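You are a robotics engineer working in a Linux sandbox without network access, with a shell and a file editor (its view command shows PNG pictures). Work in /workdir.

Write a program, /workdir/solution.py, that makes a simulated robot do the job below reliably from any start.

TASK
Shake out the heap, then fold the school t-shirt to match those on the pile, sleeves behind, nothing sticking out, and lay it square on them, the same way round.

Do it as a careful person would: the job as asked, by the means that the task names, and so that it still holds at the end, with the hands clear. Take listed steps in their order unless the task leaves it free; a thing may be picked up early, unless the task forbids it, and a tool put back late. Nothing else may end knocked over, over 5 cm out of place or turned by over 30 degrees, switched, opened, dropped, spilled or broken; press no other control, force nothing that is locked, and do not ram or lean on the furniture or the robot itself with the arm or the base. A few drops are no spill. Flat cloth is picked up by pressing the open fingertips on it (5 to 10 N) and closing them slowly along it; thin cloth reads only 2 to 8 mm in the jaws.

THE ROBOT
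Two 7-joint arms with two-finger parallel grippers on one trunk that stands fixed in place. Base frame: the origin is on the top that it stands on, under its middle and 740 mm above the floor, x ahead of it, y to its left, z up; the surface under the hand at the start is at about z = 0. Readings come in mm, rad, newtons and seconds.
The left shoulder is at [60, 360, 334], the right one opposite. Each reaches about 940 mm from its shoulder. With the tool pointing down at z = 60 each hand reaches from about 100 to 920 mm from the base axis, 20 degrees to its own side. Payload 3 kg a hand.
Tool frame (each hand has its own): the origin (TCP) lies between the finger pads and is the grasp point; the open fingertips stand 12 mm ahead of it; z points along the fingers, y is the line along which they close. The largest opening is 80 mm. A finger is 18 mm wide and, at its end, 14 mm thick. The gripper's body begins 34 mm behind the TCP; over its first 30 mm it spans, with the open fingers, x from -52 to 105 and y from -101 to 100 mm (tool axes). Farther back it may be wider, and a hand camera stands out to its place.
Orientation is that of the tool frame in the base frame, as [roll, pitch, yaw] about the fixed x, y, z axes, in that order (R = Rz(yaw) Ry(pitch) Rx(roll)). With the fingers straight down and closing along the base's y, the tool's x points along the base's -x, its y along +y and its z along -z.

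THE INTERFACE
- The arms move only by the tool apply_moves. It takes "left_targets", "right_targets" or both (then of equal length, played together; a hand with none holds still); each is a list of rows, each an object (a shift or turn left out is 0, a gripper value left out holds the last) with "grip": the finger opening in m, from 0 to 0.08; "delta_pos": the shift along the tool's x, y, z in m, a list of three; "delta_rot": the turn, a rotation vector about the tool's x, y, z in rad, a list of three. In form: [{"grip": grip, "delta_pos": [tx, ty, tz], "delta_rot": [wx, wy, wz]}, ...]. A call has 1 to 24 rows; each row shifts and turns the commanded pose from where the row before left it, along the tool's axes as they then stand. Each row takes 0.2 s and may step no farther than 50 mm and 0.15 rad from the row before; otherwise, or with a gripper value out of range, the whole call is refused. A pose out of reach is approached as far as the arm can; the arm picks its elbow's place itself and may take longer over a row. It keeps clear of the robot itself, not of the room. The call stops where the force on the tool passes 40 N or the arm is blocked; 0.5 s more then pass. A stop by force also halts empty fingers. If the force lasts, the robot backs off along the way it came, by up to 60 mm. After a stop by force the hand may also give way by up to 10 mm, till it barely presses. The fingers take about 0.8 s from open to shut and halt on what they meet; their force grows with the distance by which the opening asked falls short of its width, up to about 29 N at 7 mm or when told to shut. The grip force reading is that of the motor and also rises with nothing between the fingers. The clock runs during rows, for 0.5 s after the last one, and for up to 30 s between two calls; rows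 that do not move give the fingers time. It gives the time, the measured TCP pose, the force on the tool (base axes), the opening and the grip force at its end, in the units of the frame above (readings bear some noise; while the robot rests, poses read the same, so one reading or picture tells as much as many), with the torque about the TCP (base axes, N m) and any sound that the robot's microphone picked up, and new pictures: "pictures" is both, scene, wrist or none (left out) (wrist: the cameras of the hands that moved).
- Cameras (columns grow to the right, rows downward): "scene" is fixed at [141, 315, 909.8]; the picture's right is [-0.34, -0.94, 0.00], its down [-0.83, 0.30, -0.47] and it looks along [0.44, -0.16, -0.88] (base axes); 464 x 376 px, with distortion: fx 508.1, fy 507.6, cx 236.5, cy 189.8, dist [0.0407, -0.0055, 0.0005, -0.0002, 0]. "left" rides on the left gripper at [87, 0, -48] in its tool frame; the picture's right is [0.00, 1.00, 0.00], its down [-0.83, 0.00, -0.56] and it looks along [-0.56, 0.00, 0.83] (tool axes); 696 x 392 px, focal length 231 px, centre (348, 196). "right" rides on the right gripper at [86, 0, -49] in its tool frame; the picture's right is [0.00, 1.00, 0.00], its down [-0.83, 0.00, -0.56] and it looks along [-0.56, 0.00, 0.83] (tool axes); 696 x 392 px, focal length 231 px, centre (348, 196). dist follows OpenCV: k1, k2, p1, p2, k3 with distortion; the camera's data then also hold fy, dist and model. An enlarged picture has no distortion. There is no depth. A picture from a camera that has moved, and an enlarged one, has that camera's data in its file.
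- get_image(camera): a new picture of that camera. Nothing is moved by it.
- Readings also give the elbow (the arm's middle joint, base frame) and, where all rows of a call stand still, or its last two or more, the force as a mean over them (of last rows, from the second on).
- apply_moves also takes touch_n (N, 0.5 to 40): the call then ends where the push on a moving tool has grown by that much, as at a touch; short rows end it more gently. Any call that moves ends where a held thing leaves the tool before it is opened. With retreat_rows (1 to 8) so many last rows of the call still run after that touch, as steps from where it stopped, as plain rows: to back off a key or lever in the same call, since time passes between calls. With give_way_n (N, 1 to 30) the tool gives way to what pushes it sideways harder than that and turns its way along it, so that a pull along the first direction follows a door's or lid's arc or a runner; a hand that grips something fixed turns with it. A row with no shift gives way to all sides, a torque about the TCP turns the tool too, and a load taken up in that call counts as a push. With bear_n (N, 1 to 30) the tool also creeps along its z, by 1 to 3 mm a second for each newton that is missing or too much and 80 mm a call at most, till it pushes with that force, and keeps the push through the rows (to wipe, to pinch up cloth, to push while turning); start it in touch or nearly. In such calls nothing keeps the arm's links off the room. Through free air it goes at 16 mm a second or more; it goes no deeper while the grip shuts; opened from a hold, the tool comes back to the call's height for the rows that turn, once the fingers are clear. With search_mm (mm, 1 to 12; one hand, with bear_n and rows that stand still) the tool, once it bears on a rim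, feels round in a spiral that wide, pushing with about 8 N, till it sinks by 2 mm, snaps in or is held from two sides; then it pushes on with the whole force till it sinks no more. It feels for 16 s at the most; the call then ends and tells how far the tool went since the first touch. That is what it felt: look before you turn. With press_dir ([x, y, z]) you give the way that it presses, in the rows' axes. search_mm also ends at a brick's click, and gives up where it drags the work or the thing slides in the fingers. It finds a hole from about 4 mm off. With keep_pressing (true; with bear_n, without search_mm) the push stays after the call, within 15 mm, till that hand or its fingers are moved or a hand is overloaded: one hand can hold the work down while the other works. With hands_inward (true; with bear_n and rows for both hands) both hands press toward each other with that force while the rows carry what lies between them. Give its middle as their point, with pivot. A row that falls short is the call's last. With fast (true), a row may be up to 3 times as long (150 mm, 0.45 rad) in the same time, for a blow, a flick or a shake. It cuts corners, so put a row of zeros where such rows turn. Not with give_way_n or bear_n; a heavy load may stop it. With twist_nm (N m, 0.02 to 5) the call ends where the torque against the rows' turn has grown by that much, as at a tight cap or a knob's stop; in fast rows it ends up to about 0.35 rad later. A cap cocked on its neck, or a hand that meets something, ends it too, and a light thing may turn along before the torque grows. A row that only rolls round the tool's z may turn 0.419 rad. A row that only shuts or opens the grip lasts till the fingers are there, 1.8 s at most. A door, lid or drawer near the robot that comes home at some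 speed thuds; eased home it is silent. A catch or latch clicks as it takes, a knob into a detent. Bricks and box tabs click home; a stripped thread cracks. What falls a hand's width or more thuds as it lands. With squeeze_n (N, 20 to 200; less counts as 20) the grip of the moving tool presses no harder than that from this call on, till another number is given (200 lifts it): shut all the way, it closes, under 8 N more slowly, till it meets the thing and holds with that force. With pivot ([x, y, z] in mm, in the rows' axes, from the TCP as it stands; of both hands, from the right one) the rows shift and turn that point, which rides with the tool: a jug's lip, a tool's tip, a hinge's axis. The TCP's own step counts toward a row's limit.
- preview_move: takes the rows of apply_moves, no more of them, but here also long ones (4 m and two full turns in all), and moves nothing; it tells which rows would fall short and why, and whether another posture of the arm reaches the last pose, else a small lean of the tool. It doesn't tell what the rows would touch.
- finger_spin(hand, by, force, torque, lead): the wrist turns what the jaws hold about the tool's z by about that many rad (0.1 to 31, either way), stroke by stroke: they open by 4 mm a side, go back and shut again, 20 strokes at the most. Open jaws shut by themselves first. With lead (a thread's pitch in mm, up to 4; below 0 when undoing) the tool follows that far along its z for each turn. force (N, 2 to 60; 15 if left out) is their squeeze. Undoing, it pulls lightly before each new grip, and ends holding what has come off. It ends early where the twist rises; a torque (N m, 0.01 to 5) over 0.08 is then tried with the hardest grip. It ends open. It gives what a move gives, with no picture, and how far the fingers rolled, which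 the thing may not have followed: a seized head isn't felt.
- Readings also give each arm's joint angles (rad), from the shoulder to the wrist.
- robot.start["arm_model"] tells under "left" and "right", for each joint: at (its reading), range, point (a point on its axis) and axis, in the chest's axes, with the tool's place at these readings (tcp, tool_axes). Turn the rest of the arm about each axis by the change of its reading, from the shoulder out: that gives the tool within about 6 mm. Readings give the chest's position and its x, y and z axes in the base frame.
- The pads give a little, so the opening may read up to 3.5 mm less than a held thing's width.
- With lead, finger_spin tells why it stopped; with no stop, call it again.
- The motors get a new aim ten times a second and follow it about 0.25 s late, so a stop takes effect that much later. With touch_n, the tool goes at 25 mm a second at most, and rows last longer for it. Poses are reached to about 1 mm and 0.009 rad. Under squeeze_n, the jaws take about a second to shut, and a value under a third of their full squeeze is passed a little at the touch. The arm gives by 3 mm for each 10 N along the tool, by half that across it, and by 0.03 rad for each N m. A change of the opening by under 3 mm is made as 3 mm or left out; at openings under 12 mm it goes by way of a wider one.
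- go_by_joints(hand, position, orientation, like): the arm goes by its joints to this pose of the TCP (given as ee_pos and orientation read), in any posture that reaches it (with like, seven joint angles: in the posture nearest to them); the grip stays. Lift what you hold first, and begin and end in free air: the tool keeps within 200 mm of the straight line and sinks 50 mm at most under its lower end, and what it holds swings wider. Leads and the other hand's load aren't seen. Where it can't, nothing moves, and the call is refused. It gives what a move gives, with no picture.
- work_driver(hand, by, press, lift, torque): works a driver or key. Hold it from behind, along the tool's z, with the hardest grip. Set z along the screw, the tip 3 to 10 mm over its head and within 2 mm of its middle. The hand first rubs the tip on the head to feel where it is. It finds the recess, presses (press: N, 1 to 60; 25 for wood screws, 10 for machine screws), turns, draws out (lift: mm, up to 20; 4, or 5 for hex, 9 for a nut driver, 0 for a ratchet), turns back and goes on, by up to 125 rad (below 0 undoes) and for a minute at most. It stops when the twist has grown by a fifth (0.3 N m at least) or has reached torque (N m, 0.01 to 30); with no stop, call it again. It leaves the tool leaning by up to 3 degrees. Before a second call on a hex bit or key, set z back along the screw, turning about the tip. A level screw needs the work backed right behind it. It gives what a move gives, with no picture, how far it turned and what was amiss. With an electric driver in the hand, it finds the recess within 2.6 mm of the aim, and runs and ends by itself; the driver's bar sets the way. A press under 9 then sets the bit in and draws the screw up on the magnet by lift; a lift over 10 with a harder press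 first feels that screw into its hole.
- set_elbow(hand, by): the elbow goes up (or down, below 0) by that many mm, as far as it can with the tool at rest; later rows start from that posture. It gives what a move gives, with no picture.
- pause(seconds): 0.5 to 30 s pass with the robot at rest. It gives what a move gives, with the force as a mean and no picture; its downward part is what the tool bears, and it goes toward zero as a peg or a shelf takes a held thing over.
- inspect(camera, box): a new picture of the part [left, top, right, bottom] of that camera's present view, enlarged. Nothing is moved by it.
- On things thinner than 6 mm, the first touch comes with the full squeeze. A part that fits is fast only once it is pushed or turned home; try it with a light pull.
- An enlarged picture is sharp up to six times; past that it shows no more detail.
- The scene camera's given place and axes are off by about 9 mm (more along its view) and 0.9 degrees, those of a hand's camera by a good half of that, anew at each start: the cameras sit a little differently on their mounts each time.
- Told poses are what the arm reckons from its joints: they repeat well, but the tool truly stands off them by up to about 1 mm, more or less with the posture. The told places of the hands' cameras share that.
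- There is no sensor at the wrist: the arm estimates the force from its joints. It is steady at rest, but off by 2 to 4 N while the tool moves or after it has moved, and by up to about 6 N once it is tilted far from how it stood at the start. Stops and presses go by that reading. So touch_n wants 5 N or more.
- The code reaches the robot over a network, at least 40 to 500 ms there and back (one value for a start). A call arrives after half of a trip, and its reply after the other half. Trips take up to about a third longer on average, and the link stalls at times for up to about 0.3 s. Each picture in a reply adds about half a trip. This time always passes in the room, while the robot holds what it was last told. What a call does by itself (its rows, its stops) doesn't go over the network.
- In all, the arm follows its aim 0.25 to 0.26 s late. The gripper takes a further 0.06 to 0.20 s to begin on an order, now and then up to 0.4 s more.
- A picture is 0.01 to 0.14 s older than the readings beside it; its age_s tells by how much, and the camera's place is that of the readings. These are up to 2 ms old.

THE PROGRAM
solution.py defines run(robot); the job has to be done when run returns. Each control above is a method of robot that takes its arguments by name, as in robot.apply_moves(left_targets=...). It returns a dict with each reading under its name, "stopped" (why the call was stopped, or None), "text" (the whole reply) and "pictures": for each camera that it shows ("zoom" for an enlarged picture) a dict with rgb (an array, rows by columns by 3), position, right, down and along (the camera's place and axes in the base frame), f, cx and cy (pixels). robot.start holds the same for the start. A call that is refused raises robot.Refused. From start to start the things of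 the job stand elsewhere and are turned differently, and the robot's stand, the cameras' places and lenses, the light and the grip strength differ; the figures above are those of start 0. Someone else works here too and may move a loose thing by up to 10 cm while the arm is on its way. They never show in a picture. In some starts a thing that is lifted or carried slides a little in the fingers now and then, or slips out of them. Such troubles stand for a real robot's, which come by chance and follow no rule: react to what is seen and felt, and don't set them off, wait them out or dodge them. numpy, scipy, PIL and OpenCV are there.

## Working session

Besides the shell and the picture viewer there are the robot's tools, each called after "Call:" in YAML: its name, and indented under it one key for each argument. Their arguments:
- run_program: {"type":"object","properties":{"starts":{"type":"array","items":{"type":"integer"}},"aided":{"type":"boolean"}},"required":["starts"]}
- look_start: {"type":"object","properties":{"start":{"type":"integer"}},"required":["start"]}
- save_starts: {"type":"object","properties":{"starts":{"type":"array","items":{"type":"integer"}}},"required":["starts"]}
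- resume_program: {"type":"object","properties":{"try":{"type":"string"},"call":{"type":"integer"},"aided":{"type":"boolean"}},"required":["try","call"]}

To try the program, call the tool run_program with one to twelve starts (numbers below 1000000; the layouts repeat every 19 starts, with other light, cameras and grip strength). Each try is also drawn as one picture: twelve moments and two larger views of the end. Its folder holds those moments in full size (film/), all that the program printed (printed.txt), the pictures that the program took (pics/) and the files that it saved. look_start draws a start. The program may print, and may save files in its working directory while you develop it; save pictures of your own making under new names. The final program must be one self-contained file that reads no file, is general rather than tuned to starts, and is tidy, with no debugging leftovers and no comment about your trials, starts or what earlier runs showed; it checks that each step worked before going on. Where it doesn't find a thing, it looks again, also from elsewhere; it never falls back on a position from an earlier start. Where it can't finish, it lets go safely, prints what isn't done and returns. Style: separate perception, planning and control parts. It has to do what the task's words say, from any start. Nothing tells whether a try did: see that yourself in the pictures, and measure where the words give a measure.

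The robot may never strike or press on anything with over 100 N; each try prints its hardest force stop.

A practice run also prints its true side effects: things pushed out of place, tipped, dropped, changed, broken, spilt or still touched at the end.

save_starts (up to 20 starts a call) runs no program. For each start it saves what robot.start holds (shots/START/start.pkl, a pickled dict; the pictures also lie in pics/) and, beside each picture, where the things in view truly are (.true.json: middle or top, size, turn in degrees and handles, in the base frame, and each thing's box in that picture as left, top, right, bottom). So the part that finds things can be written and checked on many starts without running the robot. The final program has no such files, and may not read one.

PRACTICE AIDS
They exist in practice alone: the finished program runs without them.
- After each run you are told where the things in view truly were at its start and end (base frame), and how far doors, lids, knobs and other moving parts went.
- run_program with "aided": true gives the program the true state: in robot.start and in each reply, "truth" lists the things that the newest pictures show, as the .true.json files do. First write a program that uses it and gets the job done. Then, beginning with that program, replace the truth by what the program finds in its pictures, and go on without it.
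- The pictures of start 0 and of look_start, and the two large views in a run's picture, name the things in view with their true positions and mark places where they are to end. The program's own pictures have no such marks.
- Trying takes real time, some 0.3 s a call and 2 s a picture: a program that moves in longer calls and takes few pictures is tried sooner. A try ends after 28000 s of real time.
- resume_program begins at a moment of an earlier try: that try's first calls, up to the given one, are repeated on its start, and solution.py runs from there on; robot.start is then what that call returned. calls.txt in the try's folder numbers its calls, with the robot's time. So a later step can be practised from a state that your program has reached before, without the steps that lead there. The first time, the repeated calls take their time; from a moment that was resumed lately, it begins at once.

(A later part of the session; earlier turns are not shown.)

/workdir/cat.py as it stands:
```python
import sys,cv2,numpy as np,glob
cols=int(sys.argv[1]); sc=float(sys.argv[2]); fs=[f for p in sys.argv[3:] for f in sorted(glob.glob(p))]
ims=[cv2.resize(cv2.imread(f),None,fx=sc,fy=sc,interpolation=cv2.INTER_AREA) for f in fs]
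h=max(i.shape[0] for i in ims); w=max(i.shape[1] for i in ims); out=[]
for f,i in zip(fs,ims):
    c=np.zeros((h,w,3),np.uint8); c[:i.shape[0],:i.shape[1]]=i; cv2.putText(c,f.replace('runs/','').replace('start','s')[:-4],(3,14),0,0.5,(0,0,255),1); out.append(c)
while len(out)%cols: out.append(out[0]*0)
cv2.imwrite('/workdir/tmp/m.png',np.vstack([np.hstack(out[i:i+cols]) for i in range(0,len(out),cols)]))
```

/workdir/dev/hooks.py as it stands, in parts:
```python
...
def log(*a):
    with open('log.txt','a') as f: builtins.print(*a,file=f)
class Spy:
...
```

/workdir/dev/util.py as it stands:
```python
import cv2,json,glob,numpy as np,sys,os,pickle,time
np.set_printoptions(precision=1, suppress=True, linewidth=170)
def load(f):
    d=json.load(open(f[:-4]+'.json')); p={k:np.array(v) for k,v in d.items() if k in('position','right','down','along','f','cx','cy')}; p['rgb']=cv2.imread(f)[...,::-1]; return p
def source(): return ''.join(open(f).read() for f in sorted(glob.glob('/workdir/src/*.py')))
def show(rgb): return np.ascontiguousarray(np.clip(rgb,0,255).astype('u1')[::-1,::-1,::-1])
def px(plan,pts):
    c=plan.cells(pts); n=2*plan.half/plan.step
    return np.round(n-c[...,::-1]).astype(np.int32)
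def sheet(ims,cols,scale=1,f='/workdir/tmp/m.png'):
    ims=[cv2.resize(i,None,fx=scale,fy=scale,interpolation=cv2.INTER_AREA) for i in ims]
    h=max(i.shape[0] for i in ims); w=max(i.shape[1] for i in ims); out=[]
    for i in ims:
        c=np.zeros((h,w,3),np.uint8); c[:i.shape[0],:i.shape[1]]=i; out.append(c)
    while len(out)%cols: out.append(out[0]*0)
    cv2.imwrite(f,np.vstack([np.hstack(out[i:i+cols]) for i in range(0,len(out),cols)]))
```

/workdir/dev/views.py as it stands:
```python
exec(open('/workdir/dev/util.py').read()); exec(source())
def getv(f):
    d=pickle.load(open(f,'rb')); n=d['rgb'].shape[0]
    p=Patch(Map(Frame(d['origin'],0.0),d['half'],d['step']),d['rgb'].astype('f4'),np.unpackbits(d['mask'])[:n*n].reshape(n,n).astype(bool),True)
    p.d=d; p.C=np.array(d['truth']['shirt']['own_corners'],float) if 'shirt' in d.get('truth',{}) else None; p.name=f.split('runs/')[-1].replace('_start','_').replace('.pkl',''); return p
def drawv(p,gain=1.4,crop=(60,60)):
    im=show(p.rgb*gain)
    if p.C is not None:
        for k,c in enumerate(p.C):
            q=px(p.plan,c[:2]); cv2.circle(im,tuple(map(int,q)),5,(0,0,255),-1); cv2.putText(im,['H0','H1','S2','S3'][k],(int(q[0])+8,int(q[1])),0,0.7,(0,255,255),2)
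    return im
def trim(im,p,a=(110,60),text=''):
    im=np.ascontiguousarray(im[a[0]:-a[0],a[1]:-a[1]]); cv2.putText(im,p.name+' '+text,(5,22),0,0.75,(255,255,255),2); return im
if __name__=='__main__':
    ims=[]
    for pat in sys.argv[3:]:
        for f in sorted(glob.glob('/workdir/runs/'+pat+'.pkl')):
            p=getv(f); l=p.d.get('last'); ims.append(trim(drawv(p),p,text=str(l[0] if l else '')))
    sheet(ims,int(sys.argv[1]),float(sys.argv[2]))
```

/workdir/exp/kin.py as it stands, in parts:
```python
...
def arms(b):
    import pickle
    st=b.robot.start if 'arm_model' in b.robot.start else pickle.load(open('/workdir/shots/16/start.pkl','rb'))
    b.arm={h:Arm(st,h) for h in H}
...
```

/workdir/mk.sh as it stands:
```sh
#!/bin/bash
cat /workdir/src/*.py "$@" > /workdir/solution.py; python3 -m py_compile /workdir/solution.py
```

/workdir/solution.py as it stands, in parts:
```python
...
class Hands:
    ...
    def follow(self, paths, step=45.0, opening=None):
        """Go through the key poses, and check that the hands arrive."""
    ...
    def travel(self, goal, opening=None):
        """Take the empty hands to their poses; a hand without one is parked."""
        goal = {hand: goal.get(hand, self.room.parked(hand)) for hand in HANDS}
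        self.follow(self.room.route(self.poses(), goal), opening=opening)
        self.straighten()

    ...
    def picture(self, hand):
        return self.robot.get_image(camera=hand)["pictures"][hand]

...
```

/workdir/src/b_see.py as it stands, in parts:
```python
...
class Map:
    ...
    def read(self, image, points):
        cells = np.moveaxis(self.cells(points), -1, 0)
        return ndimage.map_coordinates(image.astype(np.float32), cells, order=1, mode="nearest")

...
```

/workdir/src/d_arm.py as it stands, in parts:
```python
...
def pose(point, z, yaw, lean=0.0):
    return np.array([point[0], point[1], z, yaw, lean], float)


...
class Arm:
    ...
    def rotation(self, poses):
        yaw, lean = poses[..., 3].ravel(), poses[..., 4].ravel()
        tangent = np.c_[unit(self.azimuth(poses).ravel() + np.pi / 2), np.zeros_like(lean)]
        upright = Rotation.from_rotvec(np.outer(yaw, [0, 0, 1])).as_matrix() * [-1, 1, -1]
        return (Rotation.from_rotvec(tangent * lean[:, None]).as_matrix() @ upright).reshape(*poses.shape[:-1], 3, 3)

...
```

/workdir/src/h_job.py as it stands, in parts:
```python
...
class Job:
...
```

```bash
cd /workdir; python3 - <<'E'
s=open('dev/views.py').read(); open('dev/vlib.py','w').write(s.split("if __name__")[0])
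s=open('tmp/t4.py').read(); s="exec(open('/workdir/dev/vlib.py').read())\n"+s.split('\n',1)[1]; open('tmp/t4.py','w').write(s)
E
python3 tmp/t5.py 2 585 40 0
```

```text
side 1
     left 10 [('rim', 10, 10)] lean 0.0
     right 43 [] lean 0.0
   -> (10, 17)
     right 10 [('rim', 10, 10)] lean 0.0
     left -50 [('floor', 12, 1)] lean 0.42
   -> None
side -1
     left 8 [('rim', 8, 0)] lean 0.0
     right 3 [('pilebody', 3, 1), ('piletips', 3, 1)] lean 0.12
   -> (-6, 36)
     right 8 [('rim', 8, 0)] lean 0.0
     left 17 [] lean 0.0
   -> (-6, 16)
half
     left -38 [('rim', -38, 11)] lean 0.21
     right -40 [('rim', -40, 11)] lean 0.0
   -> None
     right -38 [('rim', -38, 11)] lean 0.0
     left -40 [('rim', -40, 11)] lean 0.0
   -> None
     left -18 [('rim', -18, 11)] lean 0.21
     right -20 [('rim', -20, 11)] lean 0.0
   -> None
     right -18 [('rim', -18, 11)] lean 0.0
     left -20 [('rim', -20, 11)] lean 0.0
   -> None
     left 0 [('rim', 0, 11)] lean 0.24
     right -1 [('trunk', 12, 3), ('rim', -1, 11)] lean 0.0
   -> None
     right 0 [('trunk', 15, 3), ('rim', 0, 11)] lean 0.0
     left -1 [('trunk', 12, 3), ('rim', -1, 11)] lean 0.0
   -> None
     left 20 [] lean 0.24
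     right -5 [('trunk', -5, 3)] lean 0.0
   -> None
     right -3 [('trunk', -3, 3)] lean 0.0
     left -5 [('trunk', -5, 3)] lean 0.0
   -> None
     left 23 [] lean 0.24
     right -26 [('trunk', -26, 3)] lean 0.0
   -> None
     right -21 [('trunk', -21, 3)] lean 0.0
     left -26 [('trunk', -26, 3)] lean 0.0
   -> None
hang
     left 5 [('rim', 5, 2)] lean 0.0
     right 2 [('trunk', 5, 7), ('rim', 2, 0)] lean 0.0
   -> (2, 32)
```

```bash
cd /workdir; cat > exp/e20.py <<'E'
def run(robot):
    spy=Spy(robot); job=Job(spy); room=job.room; H=job.hands
    H.travel({'right':pose((260,-20),170,np.pi/2)},{'right':0})
    H.follow({'right':[pose((260,-20),35,np.pi/2)]})
    for y in (0,-30,-70):
        for z in (30,120):
            rows=H.rows({'right':[pose((200,y),z,np.pi/2)]},45,.13)['right']; n=len(rows)
            R=room.arms['right'].rotation(pose((200,y),z,np.pi/2)); rows+=[{'delta_pos':list(np.array([-.01,0,0])@R)}]*13
            log(y,z,n,robot.preview_move(right_targets=rows)['text'][:420])
    for k in (pose((250,-60),330,0.8,0.0),pose((300,-30),150,0.3,0.3)):
        H.follow({'right':[k]}); H.picture('right')
    H.travel({'right':pose((480,-250),200,np.pi,-0.3)}); H.picture('right')
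    H.travel({'right':pose((480,-150),130,2.2,0.0)}); H.picture('right')
E
./mk.sh dev/hooks.py exp/e20.py
```

```text
(no output)
```

Call:
run_program:
  starts: [17]
  aided: true

```text
start 17: the program ran to its end; ended at 20 s after 16 calls; force stops 0; side effects: none; picture: runs/036_start17/film.png
truly, at the start (base frame, mm): blue school t-shirt middle [490.0, 254.0, 32.0], its own corners (two of the hem, then the upper outer ends) [[416.0, 283.0, 1.0], [485.0, 260.0, 1.0], [493.0, 144.0, 1.0], [472.0, 347.0, 1.0]], the middle of its top edge [556.0, 198.0, 5.0], 20% lying open; dial middle [750.0, -190.0, 208.0], turned to 0.0 degrees (shut 0.0, open 355.0); kitchen timer middle [750.0, -190.0, 177.0], turned 0.0 degrees; empty can middle [920.0, -150.0, 219.0], turned 0.0 degrees
truly, at the end (base frame, mm): blue school t-shirt middle [490.0, 254.0, 32.0], its own corners (two of the hem, then the upper outer ends) [[416.0, 283.0, 1.0], [485.0, 260.0, 1.0], [493.0, 144.0, 1.0], [472.0, 347.0, 1.0]], the middle of its top edge [556.0, 198.0, 5.0], 20% lying open; kitchen timer middle [750.0, -190.0, 177.0], turned 0.0 degrees; folded school t-shirt middle [266.0, -524.0, 39.0], turned -97.0 degrees; folded school t-shirt middle [264.0, -526.0, 18.0], turned -100.0 degrees; laundry board middle [264.0, -520.0, 4.0], turned -99.0 degrees; empty can middle [920.0, -150.0, 219.0], turned 0.0 degrees
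truly, parts that move: dial turns from 0 (shut) to 355 (open) degrees: 0 at the start, 0 to 0 on the way, 0 at the end
```

```bash
cd /workdir; d=$(ls -d runs/*_start17 | tail -1); echo $d; cat $d/log.txt | cut -c1-420; cat $d/printed.txt | tail -5; python3 cat.py 2 0.9 $(ls $d/pics/*right.png | tail -4)
```

```text
runs/036_start17
#1 apply  t=3/2 l:[375 512 401] F[-1  0 -2] w80.0 q3,5=0.1,0.1 r:[260 -21 170] F[ 0 -2 -1] w0.0 q3,5=0.3,0.1 
#2 apply  t=5/3 r:[260 -21  35] F[-1 -2  0] w0.0 q3,5=0.2,-0.3 
0 30 2 right hand would fall short: row 9, 10, 11, 12, 13, 14, 15 (row 9: the arm would meet the robot's body; short by 6.0 mm and 0.0 rad; no clear posture reaches the last pose from here)
0 120 3 right hand would fall short: row 13, 14, 15, 16 (row 13: the arm would meet the robot's body; short by 6.0 mm and 0.0 rad; no clear posture reaches the last pose from here; it does with the tool turned by [0.0, 0.524, 0.0] rad about the base axes)
-30 30 2 right hand would fall short: row 10, 11, 12, 13, 14, 15 (row 10: the arm would meet the robot's body; short by 10.0 mm and 0.0 rad; no clear posture reaches the last pose from here; it does with the tool turned by [0.367, 0.367, 0.0] rad about the base axes)
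-30 120 3 right hand would fall short: row 14, 15, 16 (row 14: the arm would meet the robot's body; short by 8.0 mm and 0.0 rad; no clear posture reaches the last pose from here; it does with the tool turned by [0.192, 0.192, 0.0] rad about the base axes)
-70 30 2 every row is in reach
-70 120 3 every row is in reach
#3 apply  t=8/8 r:[250 -60 330] F[ 0 -3 -2] w0.0 q3,5=0.3,0.2 
#5 apply  t=11/10 r:[300 -31 150] F[-1 -1  2] w0.0 q3,5=0.4,-0.0 
#7 apply  t=17/15 l:[375 512 400] F[-1  0 -1] w80.0 q3,5=0.1,0.0 r:[ 481 -251  200] F[-1 -2 -3] w0.0 q3,5=-0.2,-0.1 
#9 apply  t=20/18 l:[375 512 400] F[-2  0 -1] w80.0 q3,5=0.1,0.0 r:[ 480 -149  130] F[-1  0  0] w0.0 q3,5=-0.0,0.0 
```

View /workdir/tmp/m.png

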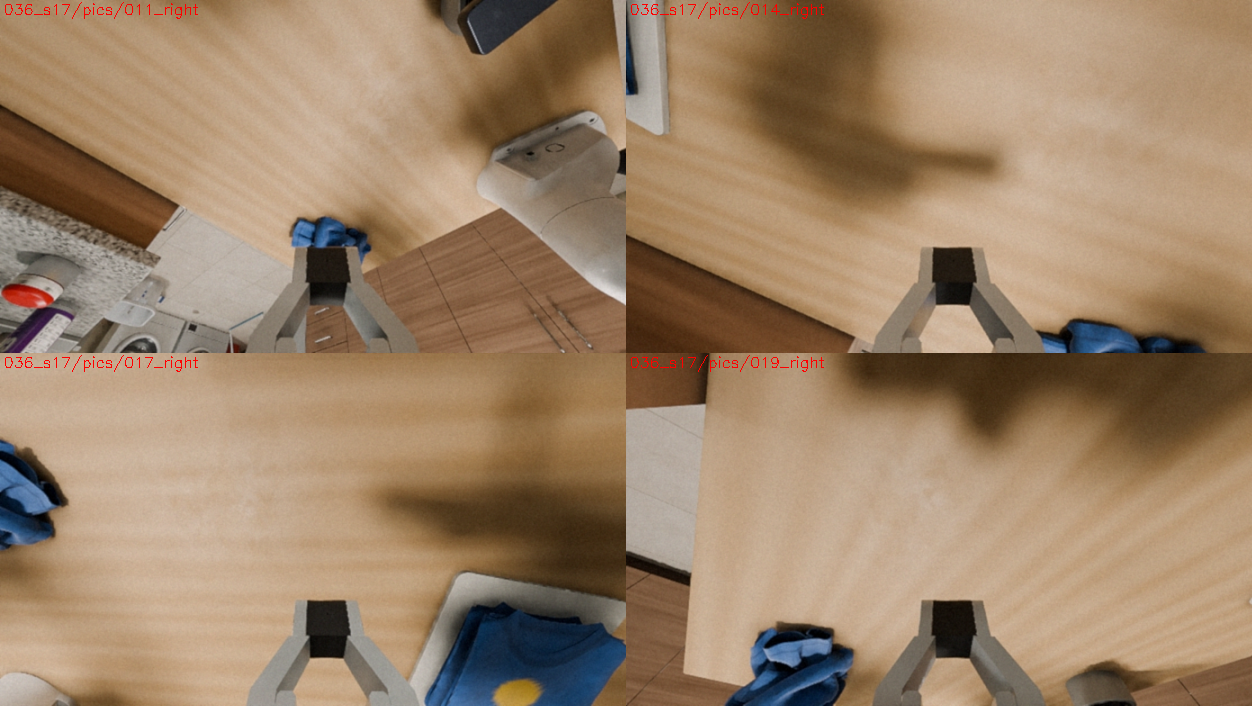

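```bash
cd /workdir && ls && wc -l src/*.py dev/*.py && cat src/a_base.py src/b_see.py
```

```text
__pycache__
cat.py
dev
exp
grid.py
mk.sh
mont.py
pics
runs
shots
solution.py
src
start0
tmp
   77 src/a_base.py
  184 src/b_see.py
   97 src/c_read.py
  236 src/d_arm.py
  164 src/e_plan.py
  131 src/f_fold.py
  151 src/g_control.py
   80 src/h_job.py
   42 dev/collect.py
   18 dev/fake.py
   35 dev/hooks.py
   16 dev/util.py
   19 dev/views.py
   13 dev/vlib.py
 1263 total
"""Shake out a t-shirt, fold it like those on the pile and lay it on them.

Lengths are in mm and angles in rad, in the robot's base frame. The file has
five parts: geometry, perception, planning, control and the job itself.
"""
import itertools
from dataclasses import dataclass, field

import cv2
import numpy as np
from scipy import ndimage, optimize, signal
from scipy.spatial.transform import Rotation

HANDS = ("left", "right")


class Trouble(Exception):
    """A step did not work; the job looks again and goes on from what it sees."""


# ------------------------------------------------------------------ geometry

def unit(angle):
    return np.stack([np.cos(angle), np.sin(angle)], -1)


def heading(vector):
    vector = np.asarray(vector)
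    return np.arctan2(vector[..., 1], vector[..., 0])


def wrap(angle, about=0.0, period=2 * np.pi):
    return (angle - about + period / 2) % period - period / 2 + about


def norm(vector):
    return np.linalg.norm(vector, axis=-1)


@dataclass
class Frame:
    """A place and a heading on the table; local points are (ahead, left)."""
    origin: np.ndarray
    angle: float

    @property
    def axes(self):
        return unit(self.angle + np.array([0, np.pi / 2]))

    def world(self, points):
        return self.origin + np.asarray(points, float) @ self.axes

    def local(self, points):
        return (np.asarray(points, float) - self.origin) @ self.axes.T


@dataclass
class Box:
    """A rectangle on the table, centred on its frame."""
    frame: Frame
    size: np.ndarray

    def corners(self):
        return self.frame.world(np.array([[1, 1], [-1, 1], [-1, -1], [1, -1]]) * self.size / 2)

    def distance(self, points):
        """Distance from the outline, below zero inside."""
        over = np.abs(self.frame.local(points)) - self.size / 2
        return norm(np.maximum(over, 0)) + np.minimum(over.max(-1), 0)

    def grown(self, by):
        return Box(self.frame, self.size + 2 * by)

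    @staticmethod
    def between(frame, low, high):
        low, high = np.asarray(low, float), np.asarray(high, float)
        return Box(Frame(frame.world((low + high) / 2), frame.angle), high - low)


# ---------------------------------------------------------------- perception

RING_STEP = 2.0     # spacing of the points of an outline
PILE_TOP = 50.0


@dataclass
class Map:
    """A square top view of a level plane; rows run ahead, columns to the left."""
    frame: Frame
    half: float
    step: float = 1.0

    def points(self):
        ticks = np.arange(-self.half, self.half + self.step / 2, self.step)
        return self.frame.world(np.stack(np.meshgrid(ticks, ticks, indexing="ij"), -1))

    def world(self, cells):
        return self.frame.world(np.asarray(cells) * self.step - self.half)

    def cells(self, points):
        return (self.frame.local(points) + self.half) / self.step

    def read(self, image, points):
        cells = np.moveaxis(self.cells(points), -1, 0)
        return ndimage.map_coordinates(image.astype(np.float32), cells, order=1, mode="nearest")

    def draw(self, picture, z=0.0):
        """The picture laid out on the plane at height z, and where it covers it."""
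        column, row, seen = project(picture, self.points(), z)
        rgb = cv2.remap(np.ascontiguousarray(picture["rgb"]), column.astype(np.float32),
                        row.astype(np.float32), cv2.INTER_CUBIC, borderMode=cv2.BORDER_REPLICATE)
        return rgb.astype(np.float32), seen


def project(picture, points, z):
    """Column and row of table points at height z, and whether they are in view."""
    rays = np.concatenate([points, np.full_like(points[..., :1], z)], -1) - picture["position"]
    depth = np.maximum(rays @ picture["along"], 1.0)
    column = picture["cx"] + picture["f"] * (rays @ picture["right"]) / depth
    row = picture["cy"] + picture["f"] * (rays @ picture["down"]) / depth
    rows, columns = picture["rgb"].shape[:2]
    return column, row, (column > 1) & (column < columns - 2) & (row > 1) & (row < rows - 2)


def log_colour(rgb, blur):
    return np.log(cv2.GaussianBlur(rgb, (0, 0), blur) + 6)


def is_blue(rgb, blur=1.0):
    colour = log_colour(rgb, blur)
    return colour[..., 2] - colour[..., 0] > 0.28


def room_angle(pictures, centre):
    """The heading, up to quarter turns, that most straight lines around a point share."""
    plan = Map(Frame(centre, 0.0), 700, 4)
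    weight = np.zeros(180)
    for picture in pictures:
        rgb, seen = plan.draw(picture)
        grey = log_colour(rgb, 1.5).mean(-1)
        slope = np.stack(np.gradient(grey), -1)[ndimage.binary_erosion(seen, iterations=5)]
        bins = np.round(heading(slope) / (np.pi / 2) * 180).astype(int) % 180
        weight += np.bincount(bins, np.minimum(norm(slope), 0.04), 180)
    return wrap(ndimage.gaussian_filter1d(weight, 2, mode="wrap").argmax() * np.pi / 360, 0, np.pi / 2)


def table_region(picture, plan):
    """The smooth, warm-coloured stretch that surrounds the robot's foot, and what is in view."""
    colour = log_colour(picture["rgb"].astype(np.float32), 1.3)
    warmth = colour[..., 0] - colour[..., 2]
    grey = np.percentile(warmth[warmth > -0.2], 20)
    slope = np.hypot(*np.gradient(colour[..., 0]))
    smooth = ndimage.binary_opening((slope < 0.035) & (warmth > grey + 0.25), np.ones((5, 5)))
    column, row, seen = project(picture, plan.points(), 0.0)
    labels = ndimage.map_coordinates(ndimage.label(smooth)[0], [row, column], order=0) * seen
    near = labels[(norm(plan.points()) < 400) & (labels > 0)]
    return labels == (np.bincount(near).argmax() if len(near) else -1), seen


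def find_table(pictures):
    """The table top, as far as the pictures agree on it, or None."""
    plan = Map(Frame(np.zeros(2), 0.0), 1200, 5)
    votes, views = np.sum([table_region(picture, plan) for picture in pictures], 0)
    points = plan.points()[votes >= np.clip(views, 1, 2)]
    if len(points) * plan.step ** 2 < 1e5:
        return None
    frame = Frame(np.zeros(2), room_angle(pictures, points.mean(0)))
    low, high = np.percentile(frame.local(points), [0.1, 99.9], 0)
    return Box.between(frame, low, high).grown(10)


@dataclass
class Patch:
    """One connected piece of blue cloth in a top view."""
    plan: Map
    rgb: np.ndarray
    mask: np.ndarray
    whole: bool

    def __post_init__(self):
        self.area = self.mask.sum() * self.plan.step ** 2
        self.centre = self.plan.world(np.argwhere(self.mask).mean(0))
        contours = cv2.findContours(self.mask.astype(np.uint8), cv2.RETR_EXTERNAL, cv2.CHAIN_APPROX_NONE)[0]
        ring = self.plan.world(max(contours, key=len)[:, 0, ::-1])
        ring = ndimage.gaussian_filter1d(ring, 1.5, axis=0, mode="wrap")
        if cv2.contourArea(ring.astype(np.float32), True) < 0:
            ring = ring[::-1]
        along = np.r_[0, np.cumsum(norm(np.diff(ring, axis=0)))]
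        ticks = np.arange(0, along[-1], RING_STEP)
        self.ring = np.stack([np.interp(ticks, along, c) for c in ring.T], -1)

    def box(self):
        """The smallest rectangle around it, heading along its longer sides."""
        centre, size, degrees = cv2.minAreaRect(self.ring.astype(np.float32))
        angle = np.radians(degrees) + (np.pi / 2 if size[0] < size[1] else 0)
        return Box(Frame(np.array(centre), angle), np.array(sorted(size, reverse=True)))

    def marks(self):
        """The points of the chest print that show: those of the disc, and those of the lettering."""
        colour = log_colour(self.rgb, 0.8 / self.plan.step)
        inner = ndimage.binary_erosion(self.mask, iterations=max(1, int(4 / self.plan.step)))
        pale = inner & (colour[..., 0] > np.median(colour[..., 0][self.mask]) + 0.6)
        warmth = colour[..., 0] - colour[..., 2]
        disc = ndimage.binary_opening(pale & (warmth > 0.35), iterations=max(1, int(2 / self.plan.step)))
        rim = ndimage.binary_dilation(disc, iterations=max(2, int(7 / self.plan.step)))
        return [self.plan.world(np.argwhere(m)) for m in (disc, pale & ~rim & (warmth > -0.3))]


def find_patches(picture, plan, z, allowed=None):
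    """The pieces of blue cloth in a picture, taken to lie at height z, largest first."""
    rgb, seen = plan.draw(picture, z)
    blue = is_blue(rgb, 1.0 / plan.step) & seen
    if allowed is not None:
        blue &= allowed(plan.points())
    labels, count = ndimage.label(ndimage.binary_opening(ndimage.binary_fill_holes(blue), iterations=2))
    unseen = ~ndimage.binary_erosion(seen, iterations=3)
    masks = [labels == k for k in range(1, count + 1)]
    patches = [Patch(plan, rgb, m, not (m & unseen).any()) for m in masks if m.sum() * plan.step ** 2 > 6000]
    return sorted(patches, key=lambda patch: -patch.area)


def printed_box(patch):
    """The rectangle of a folded shirt that lies front up, heading toward its collar, or None."""
    box = patch.box()
    disc, letters = patch.marks()
    cell = patch.plan.step ** 2
    if len(disc) * cell < 500 or len(letters) * cell < 100 or patch.area < 0.8 * box.size.prod():
        return None
    quarters = round(wrap(heading(disc.mean(0) - np.median(letters, 0)) - box.frame.angle) / (np.pi / 2))
    size = box.size[::-1] if quarters % 2 else box.size
    return Box(Frame(box.frame.origin, wrap(box.frame.angle + quarters * np.pi / 2)), size)


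def find_pile(patches):
    """The pile among the patches: a folded shirt with a pale board showing around it."""
    for patch in patches:
        box = printed_box(patch)
        if box is None or not patch.whole or not 150 < box.size.min() < box.size.max() < 310:
            continue
        colour = log_colour(patch.rgb, 0.5)
        warmth = colour[..., 0] - colour[..., 2]
        away = box.distance(patch.plan.points())
        board, beyond = warmth[(away > 2) & (away < 14)], warmth[(away > 45) & (away < 70)]
        if np.percentile(board, 35) < np.median(beyond) - 0.15:
            return box
    return None


def find_tips(patch):
    """Where the outline comes to a point, as indices of the ring."""
    ring, span = patch.ring, int(30 / RING_STEP)
    turn = wrap(heading(np.roll(ring, -span, 0) - ring) - heading(ring - np.roll(ring, span, 0)))
    peaks = signal.find_peaks(np.tile(turn, 3), height=0.6, distance=span * 0.8)[0] - len(ring)
    return peaks[(peaks >= 0) & (peaks < len(ring))]


def inward(patch, point):
    """The heading from a point of the outline into the cloth."""
    cells = np.argwhere(patch.mask)
    near = cells[norm(cells - patch.plan.cells(point)) * patch.plan.step < 45]
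    return heading(patch.plan.world(near.mean(0)) - point)
```

```bash
cd /workdir && cat src/c_read.py src/d_arm.py
```

```text
def farthest_pair(patch):
    ring = patch.ring[::2]
    spans = norm(ring[:, None] - ring)
    return ring[list(np.unravel_index(spans.argmax(), spans.shape))]


def find_sleeves(patch):
    """The sleeve tips of a shirt that lies in a triangle, or None.

    Of the triangle's sides, only the one along the shoulders bulges outward.
    """
    ring = patch.ring
    tips = find_tips(patch)
    if len(tips) < 3 or patch.area < 65000:
        return None
    corners = max(itertools.combinations(tips, 3), key=lambda three: cv2.contourArea(ring[list(three)].astype(np.float32)))
    sides = []
    for first, last in zip(corners, np.roll(corners, -1)):
        stretch = np.roll(ring, -first, 0)[:(last - first) % len(ring)]
        bulge = -Frame(ring[first], heading(ring[last] - ring[first])).local(stretch)[:, 1].mean()
        sides.append((bulge, norm(ring[last] - ring[first]), ring[[first, last]]))
    bulge, length, ends = max(sides, key=lambda side: side[0])
    return ends if bulge > 25 and length > 370 and min(side[1] for side in sides) > 250 else None


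@dataclass
class Shirt:
    """A shirt seen from its hem: the frame lies in the middle of the hem and points away from the collar."""
    patch: Patch
    hem: Frame
    width: float

    def __post_init__(self):
        self.outline = self.hem.local(self.patch.ring)
        self.length = -self.outline[:, 0].min()

    def reach(self, side, back):
        """How far the cloth reaches to one side (+1 is left), at these distances from the hem."""
        near = np.abs(self.outline[:, 0] + np.asarray(back, float)[..., None]) < 4
        return np.where(near, side * self.outline[:, 1], 0).max(-1)

    def corner(self, side):
        """The point of the outline that is nearest to a corner of the hem."""
        return self.outline[norm(self.outline - [0, side * self.width / 2]).argmin()]

    def sleeve(self, side):
        """The outer tip of a sleeve."""
        upper = self.outline[self.outline[:, 0] < -0.62 * self.length]
        return upper[(upper @ [-0.45, side]).argmax()] if len(upper) else self.corner(side)

    def neck(self):
        """How far to the left of the frame's axis the collar lies."""
        slopes = [self.outline[(self.outline @ [-1, 0.12 * side]).argmax(), 1] for side in (1, -1)]
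        return np.mean(slopes) if 90 < slopes[0] - slopes[1] < 150 else 0.0

    def face(self):
        """+1 if the front is up, -1 if it is down, 0 if the view doesn't tell."""
        disc, letters = (len(points) * self.patch.plan.step ** 2 for points in self.patch.marks())
        if letters > 250:
            return 1
        return -1 if disc > 400 or self.length > FLAT_LENGTH else 0

    def is_flat(self):
        sides = all(self.reach(side, self.length - 45) > 100 and side * self.sleeve(side)[1] > self.width / 2 + 12
                    and norm(self.corner(side) - [0, side * self.width / 2]) < 28 for side in (1, -1))
        return sides and self.length > FLAT_LENGTH and abs(self.neck()) < 22


FLAT_LENGTH = 375.0


def fit_hem(patch, frame, width):
    """Fit the hem and the side seams next to it, from a first guess; gives the misfit and the shirt."""
    depth = ndimage.distance_transform_edt(patch.mask) - ndimage.distance_transform_edt(~patch.mask)
    shape = np.array([(0, y) for y in np.linspace(-0.38, 0.38, 9)]
                     + [(-back, y) for back in np.linspace(40, 190, 6) for y in (-0.5, 0.5)])

    def misfit(values):
        points = Frame(values[:2], values[2]).world(shape * [1, values[3]])
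        return patch.plan.read(depth, points) * patch.plan.step

    fit = optimize.least_squares(misfit, [*frame.origin, frame.angle, width], loss="soft_l1", f_scale=3,
                                 x_scale=[1, 1, 0.005, 1], max_nfev=30)
    return np.abs(fit.fun).mean(), Shirt(patch, Frame(fit.x[:2], wrap(fit.x[2])), fit.x[3])


def find_shirt(patch):
    """The shirt, if its hem lies out at full width, else None."""
    fits = []
    for right, left in itertools.permutations(patch.ring[find_tips(patch)], 2):
        frame = Frame((right + left) / 2, heading(left - right) - np.pi / 2)
        if 250 < norm(left - right) < 360 and frame.local(patch.centre)[0] < -110:
            fits.append(fit_hem(patch, frame, norm(left - right)))
    fits = [(misfit, shirt) for misfit, shirt in fits if misfit < 5 and 285 < shirt.width < 345]
    return min(fits, key=lambda fit: fit[0])[1] if fits else None


# ------------------------------------------------------------------ planning
# A hand's pose is [x, y, z, yaw, lean]. At yaw 0 the fingers close along y and the camera
# is on the near side; a lean above 0 tips the fingers toward the arm's own foot.

TOUCH = 15.0        # height of the tool point with the fingertips on flat cloth
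HOVER = 130.0
CRUISE = 170.0      # height from which an empty hand passes over the cloth and the pile
CLEAR = 330.0       # things beside the table may stand this high
OVERHANG = 28.0     # and reach this far over its rim
TRUNK_RADIUS, FOOT_RADIUS = 55.0, 95.0
HAND_BALLS = np.array([[0, 0, -12, 25], [0, 0, -78, 48], [0, 62, -72, 42], [0, -62, -72, 42],
                       [72, 0, -66, 38], [0, 0, -140, 50]], float)
HAND_CORNERS = np.array([[-45, 101, -36], [-45, -101, -36], [45, 101, -36], [45, -101, -36],
                         [105, 25, -34], [105, -25, -34], [-52, 0, -34]], float)
FINGERTIPS = np.array([[9, 33, 12], [-9, 33, 12], [9, -33, 12], [-9, -33, 12]], float)
BOARD_RIM = 28.0    # the board under the pile shows by this much


def pose(point, z, yaw, lean=0.0):
    return np.array([point[0], point[1], z, yaw, lean], float)


def fill_in(keys, parts=3):
    """A list of poses with more poses between its neighbours."""
    keys = np.asarray(keys)
    steps = np.arange(parts)[:, None] / parts
    between = keys[..., :-1, None, :] * (1 - steps) + keys[..., 1:, None, :] * steps
    return np.concatenate([between.reshape(*keys.shape[:-2], -1, 5), keys[..., -1:, :]], -2)


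class Arm:
    """An arm held in the upright plane through its tool point."""

    def __init__(self, start, hand):
        model = start["arm_model"][hand]
        axes, chest = np.array(start["chest axes"]), np.array(start["chest position"])
        point, axis = np.array(model["point"]) @ axes + chest, np.array(model["axis"]) @ axes
        upper, fore = point[3] - point[1], point[4] - point[3]
        to_tool = np.array(model["tcp"]) @ axes + chest - point[4]
        self.shoulder = point[0]
        self.upper, self.fore = norm(upper), norm(fore)
        self.cranks = np.arccos([abs(upper @ axis[2]) / self.upper, abs(fore @ axis[4]) / self.fore])
        self.length = abs(to_tool @ axis[6])
        self.offset = np.sqrt(to_tool @ to_tool - self.length ** 2)
        self.sense = np.sign(axis[0, 2])
        self.low, self.high = np.array(model["range"]).T

    def azimuth(self, points):
        return heading(np.asarray(points)[..., :2] - self.shoulder[:2])

    def radius(self, points):
        return norm(np.asarray(points)[..., :2] - self.shoulder[:2])

    def at(self, azimuth, radius, z, lean=0.0):
        return pose(self.shoulder[:2] + radius * unit(azimuth), z, azimuth, lean)

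    def wrist(self, radius, z, lean):
        """How far the wrist stands out from the shoulder, and above it."""
        return (radius + self.length * np.sin(lean) - self.offset * np.cos(lean),
                z - self.shoulder[2] + self.length * np.cos(lean) + self.offset * np.sin(lean))

    def eased(self, poses):
        """The poses, leaned just as much more as the arm needs to reach them with ease."""
        poses = np.array(poses, float)
        extra = np.arange(70) // 2 * 0.03 * (-1) ** np.arange(70)
        z = poses[..., 2:3]
        out, up = self.wrist(self.radius(poses)[..., None], z, poses[..., 4:5] + extra)
        span = np.hypot(out, up)
        easy = (span > np.interp(z, [25, 100], [216, 238])) & (span < 695) & (out > 150)
        poses[..., 4] += extra[easy.argmax(-1)]
        return poses

    def rotation(self, poses):
        yaw, lean = poses[..., 3].ravel(), poses[..., 4].ravel()
        tangent = np.c_[unit(self.azimuth(poses).ravel() + np.pi / 2), np.zeros_like(lean)]
        upright = Rotation.from_rotvec(np.outer(yaw, [0, 0, 1])).as_matrix() * [-1, 1, -1]
        return (Rotation.from_rotvec(tangent * lean[:, None]).as_matrix() @ upright).reshape(*poses.shape[:-1], 3, 3)

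    def joints(self, poses):
        azimuth, lean = self.azimuth(poses), poses[..., 4]
        out, up = self.wrist(self.radius(poses), poses[..., 2], lean)
        span, a, b = np.hypot(out, up), self.upper, self.fore
        at_shoulder = np.arccos(np.clip((a * a + span ** 2 - b * b) / (2 * a * span), -1, 1))
        at_elbow = np.arccos(np.clip((a * a + b * b - span ** 2) / (2 * a * b), -1, 1))
        lift = np.arctan2(out, up) - at_shoulder - self.cranks[0]
        bend = self.cranks.sum() + np.pi - at_elbow
        roll = wrap(self.sense * (azimuth - poses[..., 3]), (self.low[6] + self.high[6]) / 2)
        zero = np.zeros_like(lift)
        return np.stack([self.sense * azimuth, lift, zero, bend, zero, np.pi - lift - bend + lean, roll], -1)

    def reach_slack(self, poses):
        """How far the poses are from the limits of the arm, roughly in mm."""
        joints = self.joints(poses)
        span = np.hypot(*self.wrist(self.radius(poses), poses[..., 2], poses[..., 4]))
        turning = np.minimum(joints - self.low, self.high - joints)[..., [0, 1, 5, 6]].min(-1)
        return np.minimum(np.minimum(3 * (span - 210), 3 * (705 - span)), 150 * (turning - 0.08))

    def on_hand(self, poses, points):
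        return poses[..., None, :3] + np.einsum("...ij,kj->...ki", self.rotation(poses), points)

    def balls(self, poses):
        """Balls that cover the hand (first) and the arm: centres and radii."""
        radial = unit(self.azimuth(poses))

        def in_plane(out, up):
            return self.shoulder + np.concatenate([out[..., None] * radial, up[..., None]], -1)

        slope = self.joints(poses)[..., 1] + self.cranks[0]
        elbow = in_plane(self.upper * np.sin(slope), self.upper * np.cos(slope))
        wrist = in_plane(*self.wrist(self.radius(poses), poses[..., 2], poses[..., 4]))
        flange = poses[..., :3] - self.length * self.rotation(poses)[..., 2]
        links = [flange, wrist, (3 * wrist + elbow) / 4, (wrist + elbow) / 2, (wrist + 3 * elbow) / 4,
                 elbow, (2 * elbow + self.shoulder) / 3, (elbow + 2 * self.shoulder) / 3]
        centres = np.concatenate([self.on_hand(poses, HAND_BALLS[:, :3]), np.stack(links, -2)], -2)
        return centres, np.r_[HAND_BALLS[:, 3], 55, 68, 68, 68, 70, 80, 72, 72]


@dataclass
class Room:
    """What the arms and the cloth have to keep clear of."""
    arms: dict
    table: Box = None
    pile: Box = None

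    def feet(self):
        return [arm.shoulder[:2] for arm in self.arms.values()]

    def free(self, points):
        """How far points of the table are from its rim and from all that stands on it."""
        gaps = [-self.table.distance(points) - 15, self.pile.distance(points) - BOARD_RIM, norm(points) - TRUNK_RADIUS]
        return np.min(gaps + [norm(points - foot) - FOOT_RADIUS for foot in self.feet()], 0)

    def slack(self, hand, poses):
        """How much room one arm has to spare in these poses, the other arm aside."""
        arm = self.arms[hand]
        centres, radii = arm.balls(poses)
        gaps = [arm.reach_slack(poses), (norm(centres[..., :2]) - radii).min(-1) - TRUNK_RADIUS]
        for other in self.arms.values():
            count = len(HAND_BALLS) if other is arm else len(radii)
            away = centres[..., :count, :] - other.shoulder
            away[..., 2] = np.maximum(away[..., 2], 0)
            gaps.append((norm(away) - radii[:count]).min(-1) - FOOT_RADIUS)
        corners = arm.on_hand(poses, HAND_CORNERS)
        gaps.append(2 * (corners[..., 2].min(-1) - 20))
        if self.table is not None:
            rim = np.maximum(-self.table.distance(centres[..., :2]) - OVERHANG, centres[..., 2] - CLEAR) - radii
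            gaps.append(rim.min(-1))
        if self.pile is not None:
            gaps.append(np.maximum(self.pile.distance(corners[..., :2]), corners[..., 2] - PILE_TOP).min(-1) + 2)
            tips = arm.on_hand(poses, FINGERTIPS)
            gaps.append(np.maximum(self.pile.distance(tips[..., :2]) - BOARD_RIM, tips[..., 2] + 20 - PILE_TOP).min(-1))
        return np.min(gaps, 0)

    def gap(self, left, right):
        """The room between the two arms in these poses."""
        (a, radii), (b, _) = self.arms["left"].balls(left), self.arms["right"].balls(right)
        return (norm(a[..., :, None, :] - b[..., None, :, :]) - radii[:, None] - radii).min((-1, -2)) - 12

    def path_slack(self, hand, paths):
        """The least slack along each path, given by its key poses; also the paths filled in."""
        arm = self.arms[hand]
        dense = arm.eased(fill_in(paths))
        slack = self.slack(hand, dense).min(-1)
        jumps = np.abs(np.diff(arm.joints(dense)[..., [0, 6]], axis=-2)).max((-1, -2)) > np.pi
        tipped = ((np.abs(dense[..., 4]) > 0.04) & (dense[..., 2] < TOUCH + 1)).any(-1)
        return np.where(jumps | tipped, np.minimum(slack, -50), slack), dense

    def parked(self, hand):
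        arm = self.arms[hand]
        return arm.at(0.45 * np.sign(arm.shoulder[1]), 350, 400)

    def choose(self, options, enough=25.0):
        """From each working hand's (cost, key poses) options, the best that can be done together.

        Gives (merit, {hand: key poses}), or None. A hand without options stays parked.
        """
        count = len(next(iter(options.values()))[0][1])
        short = {}
        for hand in HANDS:
            costs, paths = map(np.array, zip(*options.get(hand, [(0.0, [self.parked(hand)] * count)])))
            slack, dense = self.path_slack(hand, paths)
            best = [k for k in np.argsort(costs - np.minimum(slack, enough))[:40] if slack[k] > 0][:7]
            if not best:
                return None
            short[hand] = costs[best], slack[best], dense[best], paths[best]
        (cost_l, slack_l, dense_l, _), (cost_r, slack_r, dense_r, _) = short["left"], short["right"]
        slack = np.minimum(self.gap(dense_l[:, None], dense_r[None]).min(-1), np.minimum.outer(slack_l, slack_r))
        merit = np.where(slack > 0, np.minimum(slack, enough) - np.add.outer(cost_l, cost_r), -np.inf)
        if not np.isfinite(merit.max()):
            return None
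        picks = dict(zip(HANDS, np.unravel_index(merit.argmax(), merit.shape)))
        return merit.max(), {hand: short[hand][3][picks[hand]] for hand in options}

    def swing(self, hand, start, goal, height, count=7):
        """Key poses of an empty hand: up to a height, round its own foot, and down to the goal."""
        arm = self.arms[hand]
        ends = np.array([start, goal])
        if norm(start[:2] - goal[:2]) > 20:
            ends[:, 2] = np.maximum(ends[:, 2], height)
        polar = np.c_[arm.azimuth(ends), arm.radius(ends), ends[:, 2], ends[:, 4], arm.joints(ends)[:, 6]]
        steps = np.linspace(polar[0], polar[1], count)
        keys = np.array([arm.at(*step[:4]) for step in steps])
        keys[:, 3] -= arm.sense * steps[:, 4]
        lowered = [np.linspace(key, np.r_[key[:2], end[2], key[3:]], 3)[1:] for key, end in ((keys[0], start), (keys[-1], goal))]
        return np.concatenate([lowered[0][::-1], keys, lowered[1]])

    def routes(self, start, goal):
        """Ways for both empty hands from start to goal, with their slack, the simplest first."""
        park = {hand: self.parked(hand) for hand in HANDS}
        stops = [[]]
        for one, other in (HANDS, HANDS[::-1]):
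            stops.append([{one: goal[one], other: start[other]}])
        for one, other in (HANDS, HANDS[::-1]):
            stops.append([{one: start[one], other: park[other]}, {one: goal[one], other: park[other]}])
        for first, last in itertools.product(HANDS, HANDS):
            stops.append([{**start, first: park[first]}, park, {**goal, last: park[last]}])
        for between, height in itertools.product(stops, (CRUISE, CLEAR + 40)):
            stations = [start, *between, goal]
            paths = {hand: np.concatenate([self.swing(hand, a[hand], b[hand], height) for a, b in zip(stations, stations[1:])])
                     for hand in HANDS}
            eased = {hand: self.arms[hand].eased(paths[hand]) for hand in HANDS}
            slacks = np.array([self.gap(eased["left"], eased["right"])] + [self.slack(h, eased[h]) for h in HANDS])
            yield (slacks.min(1) - np.minimum(slacks[:, [0, -1]].min(1) - 4, 8)).min(), paths

    def route(self, start, goal):
        tried = []
        for slack, paths in self.routes(start, goal):
            if slack > 0:
                return paths
            tried.append((slack, paths))
        slack, paths = max(tried, key=lambda pair: pair[0])
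        if slack < -25:
            raise Trouble("no clear way for the arms")
        return paths
```

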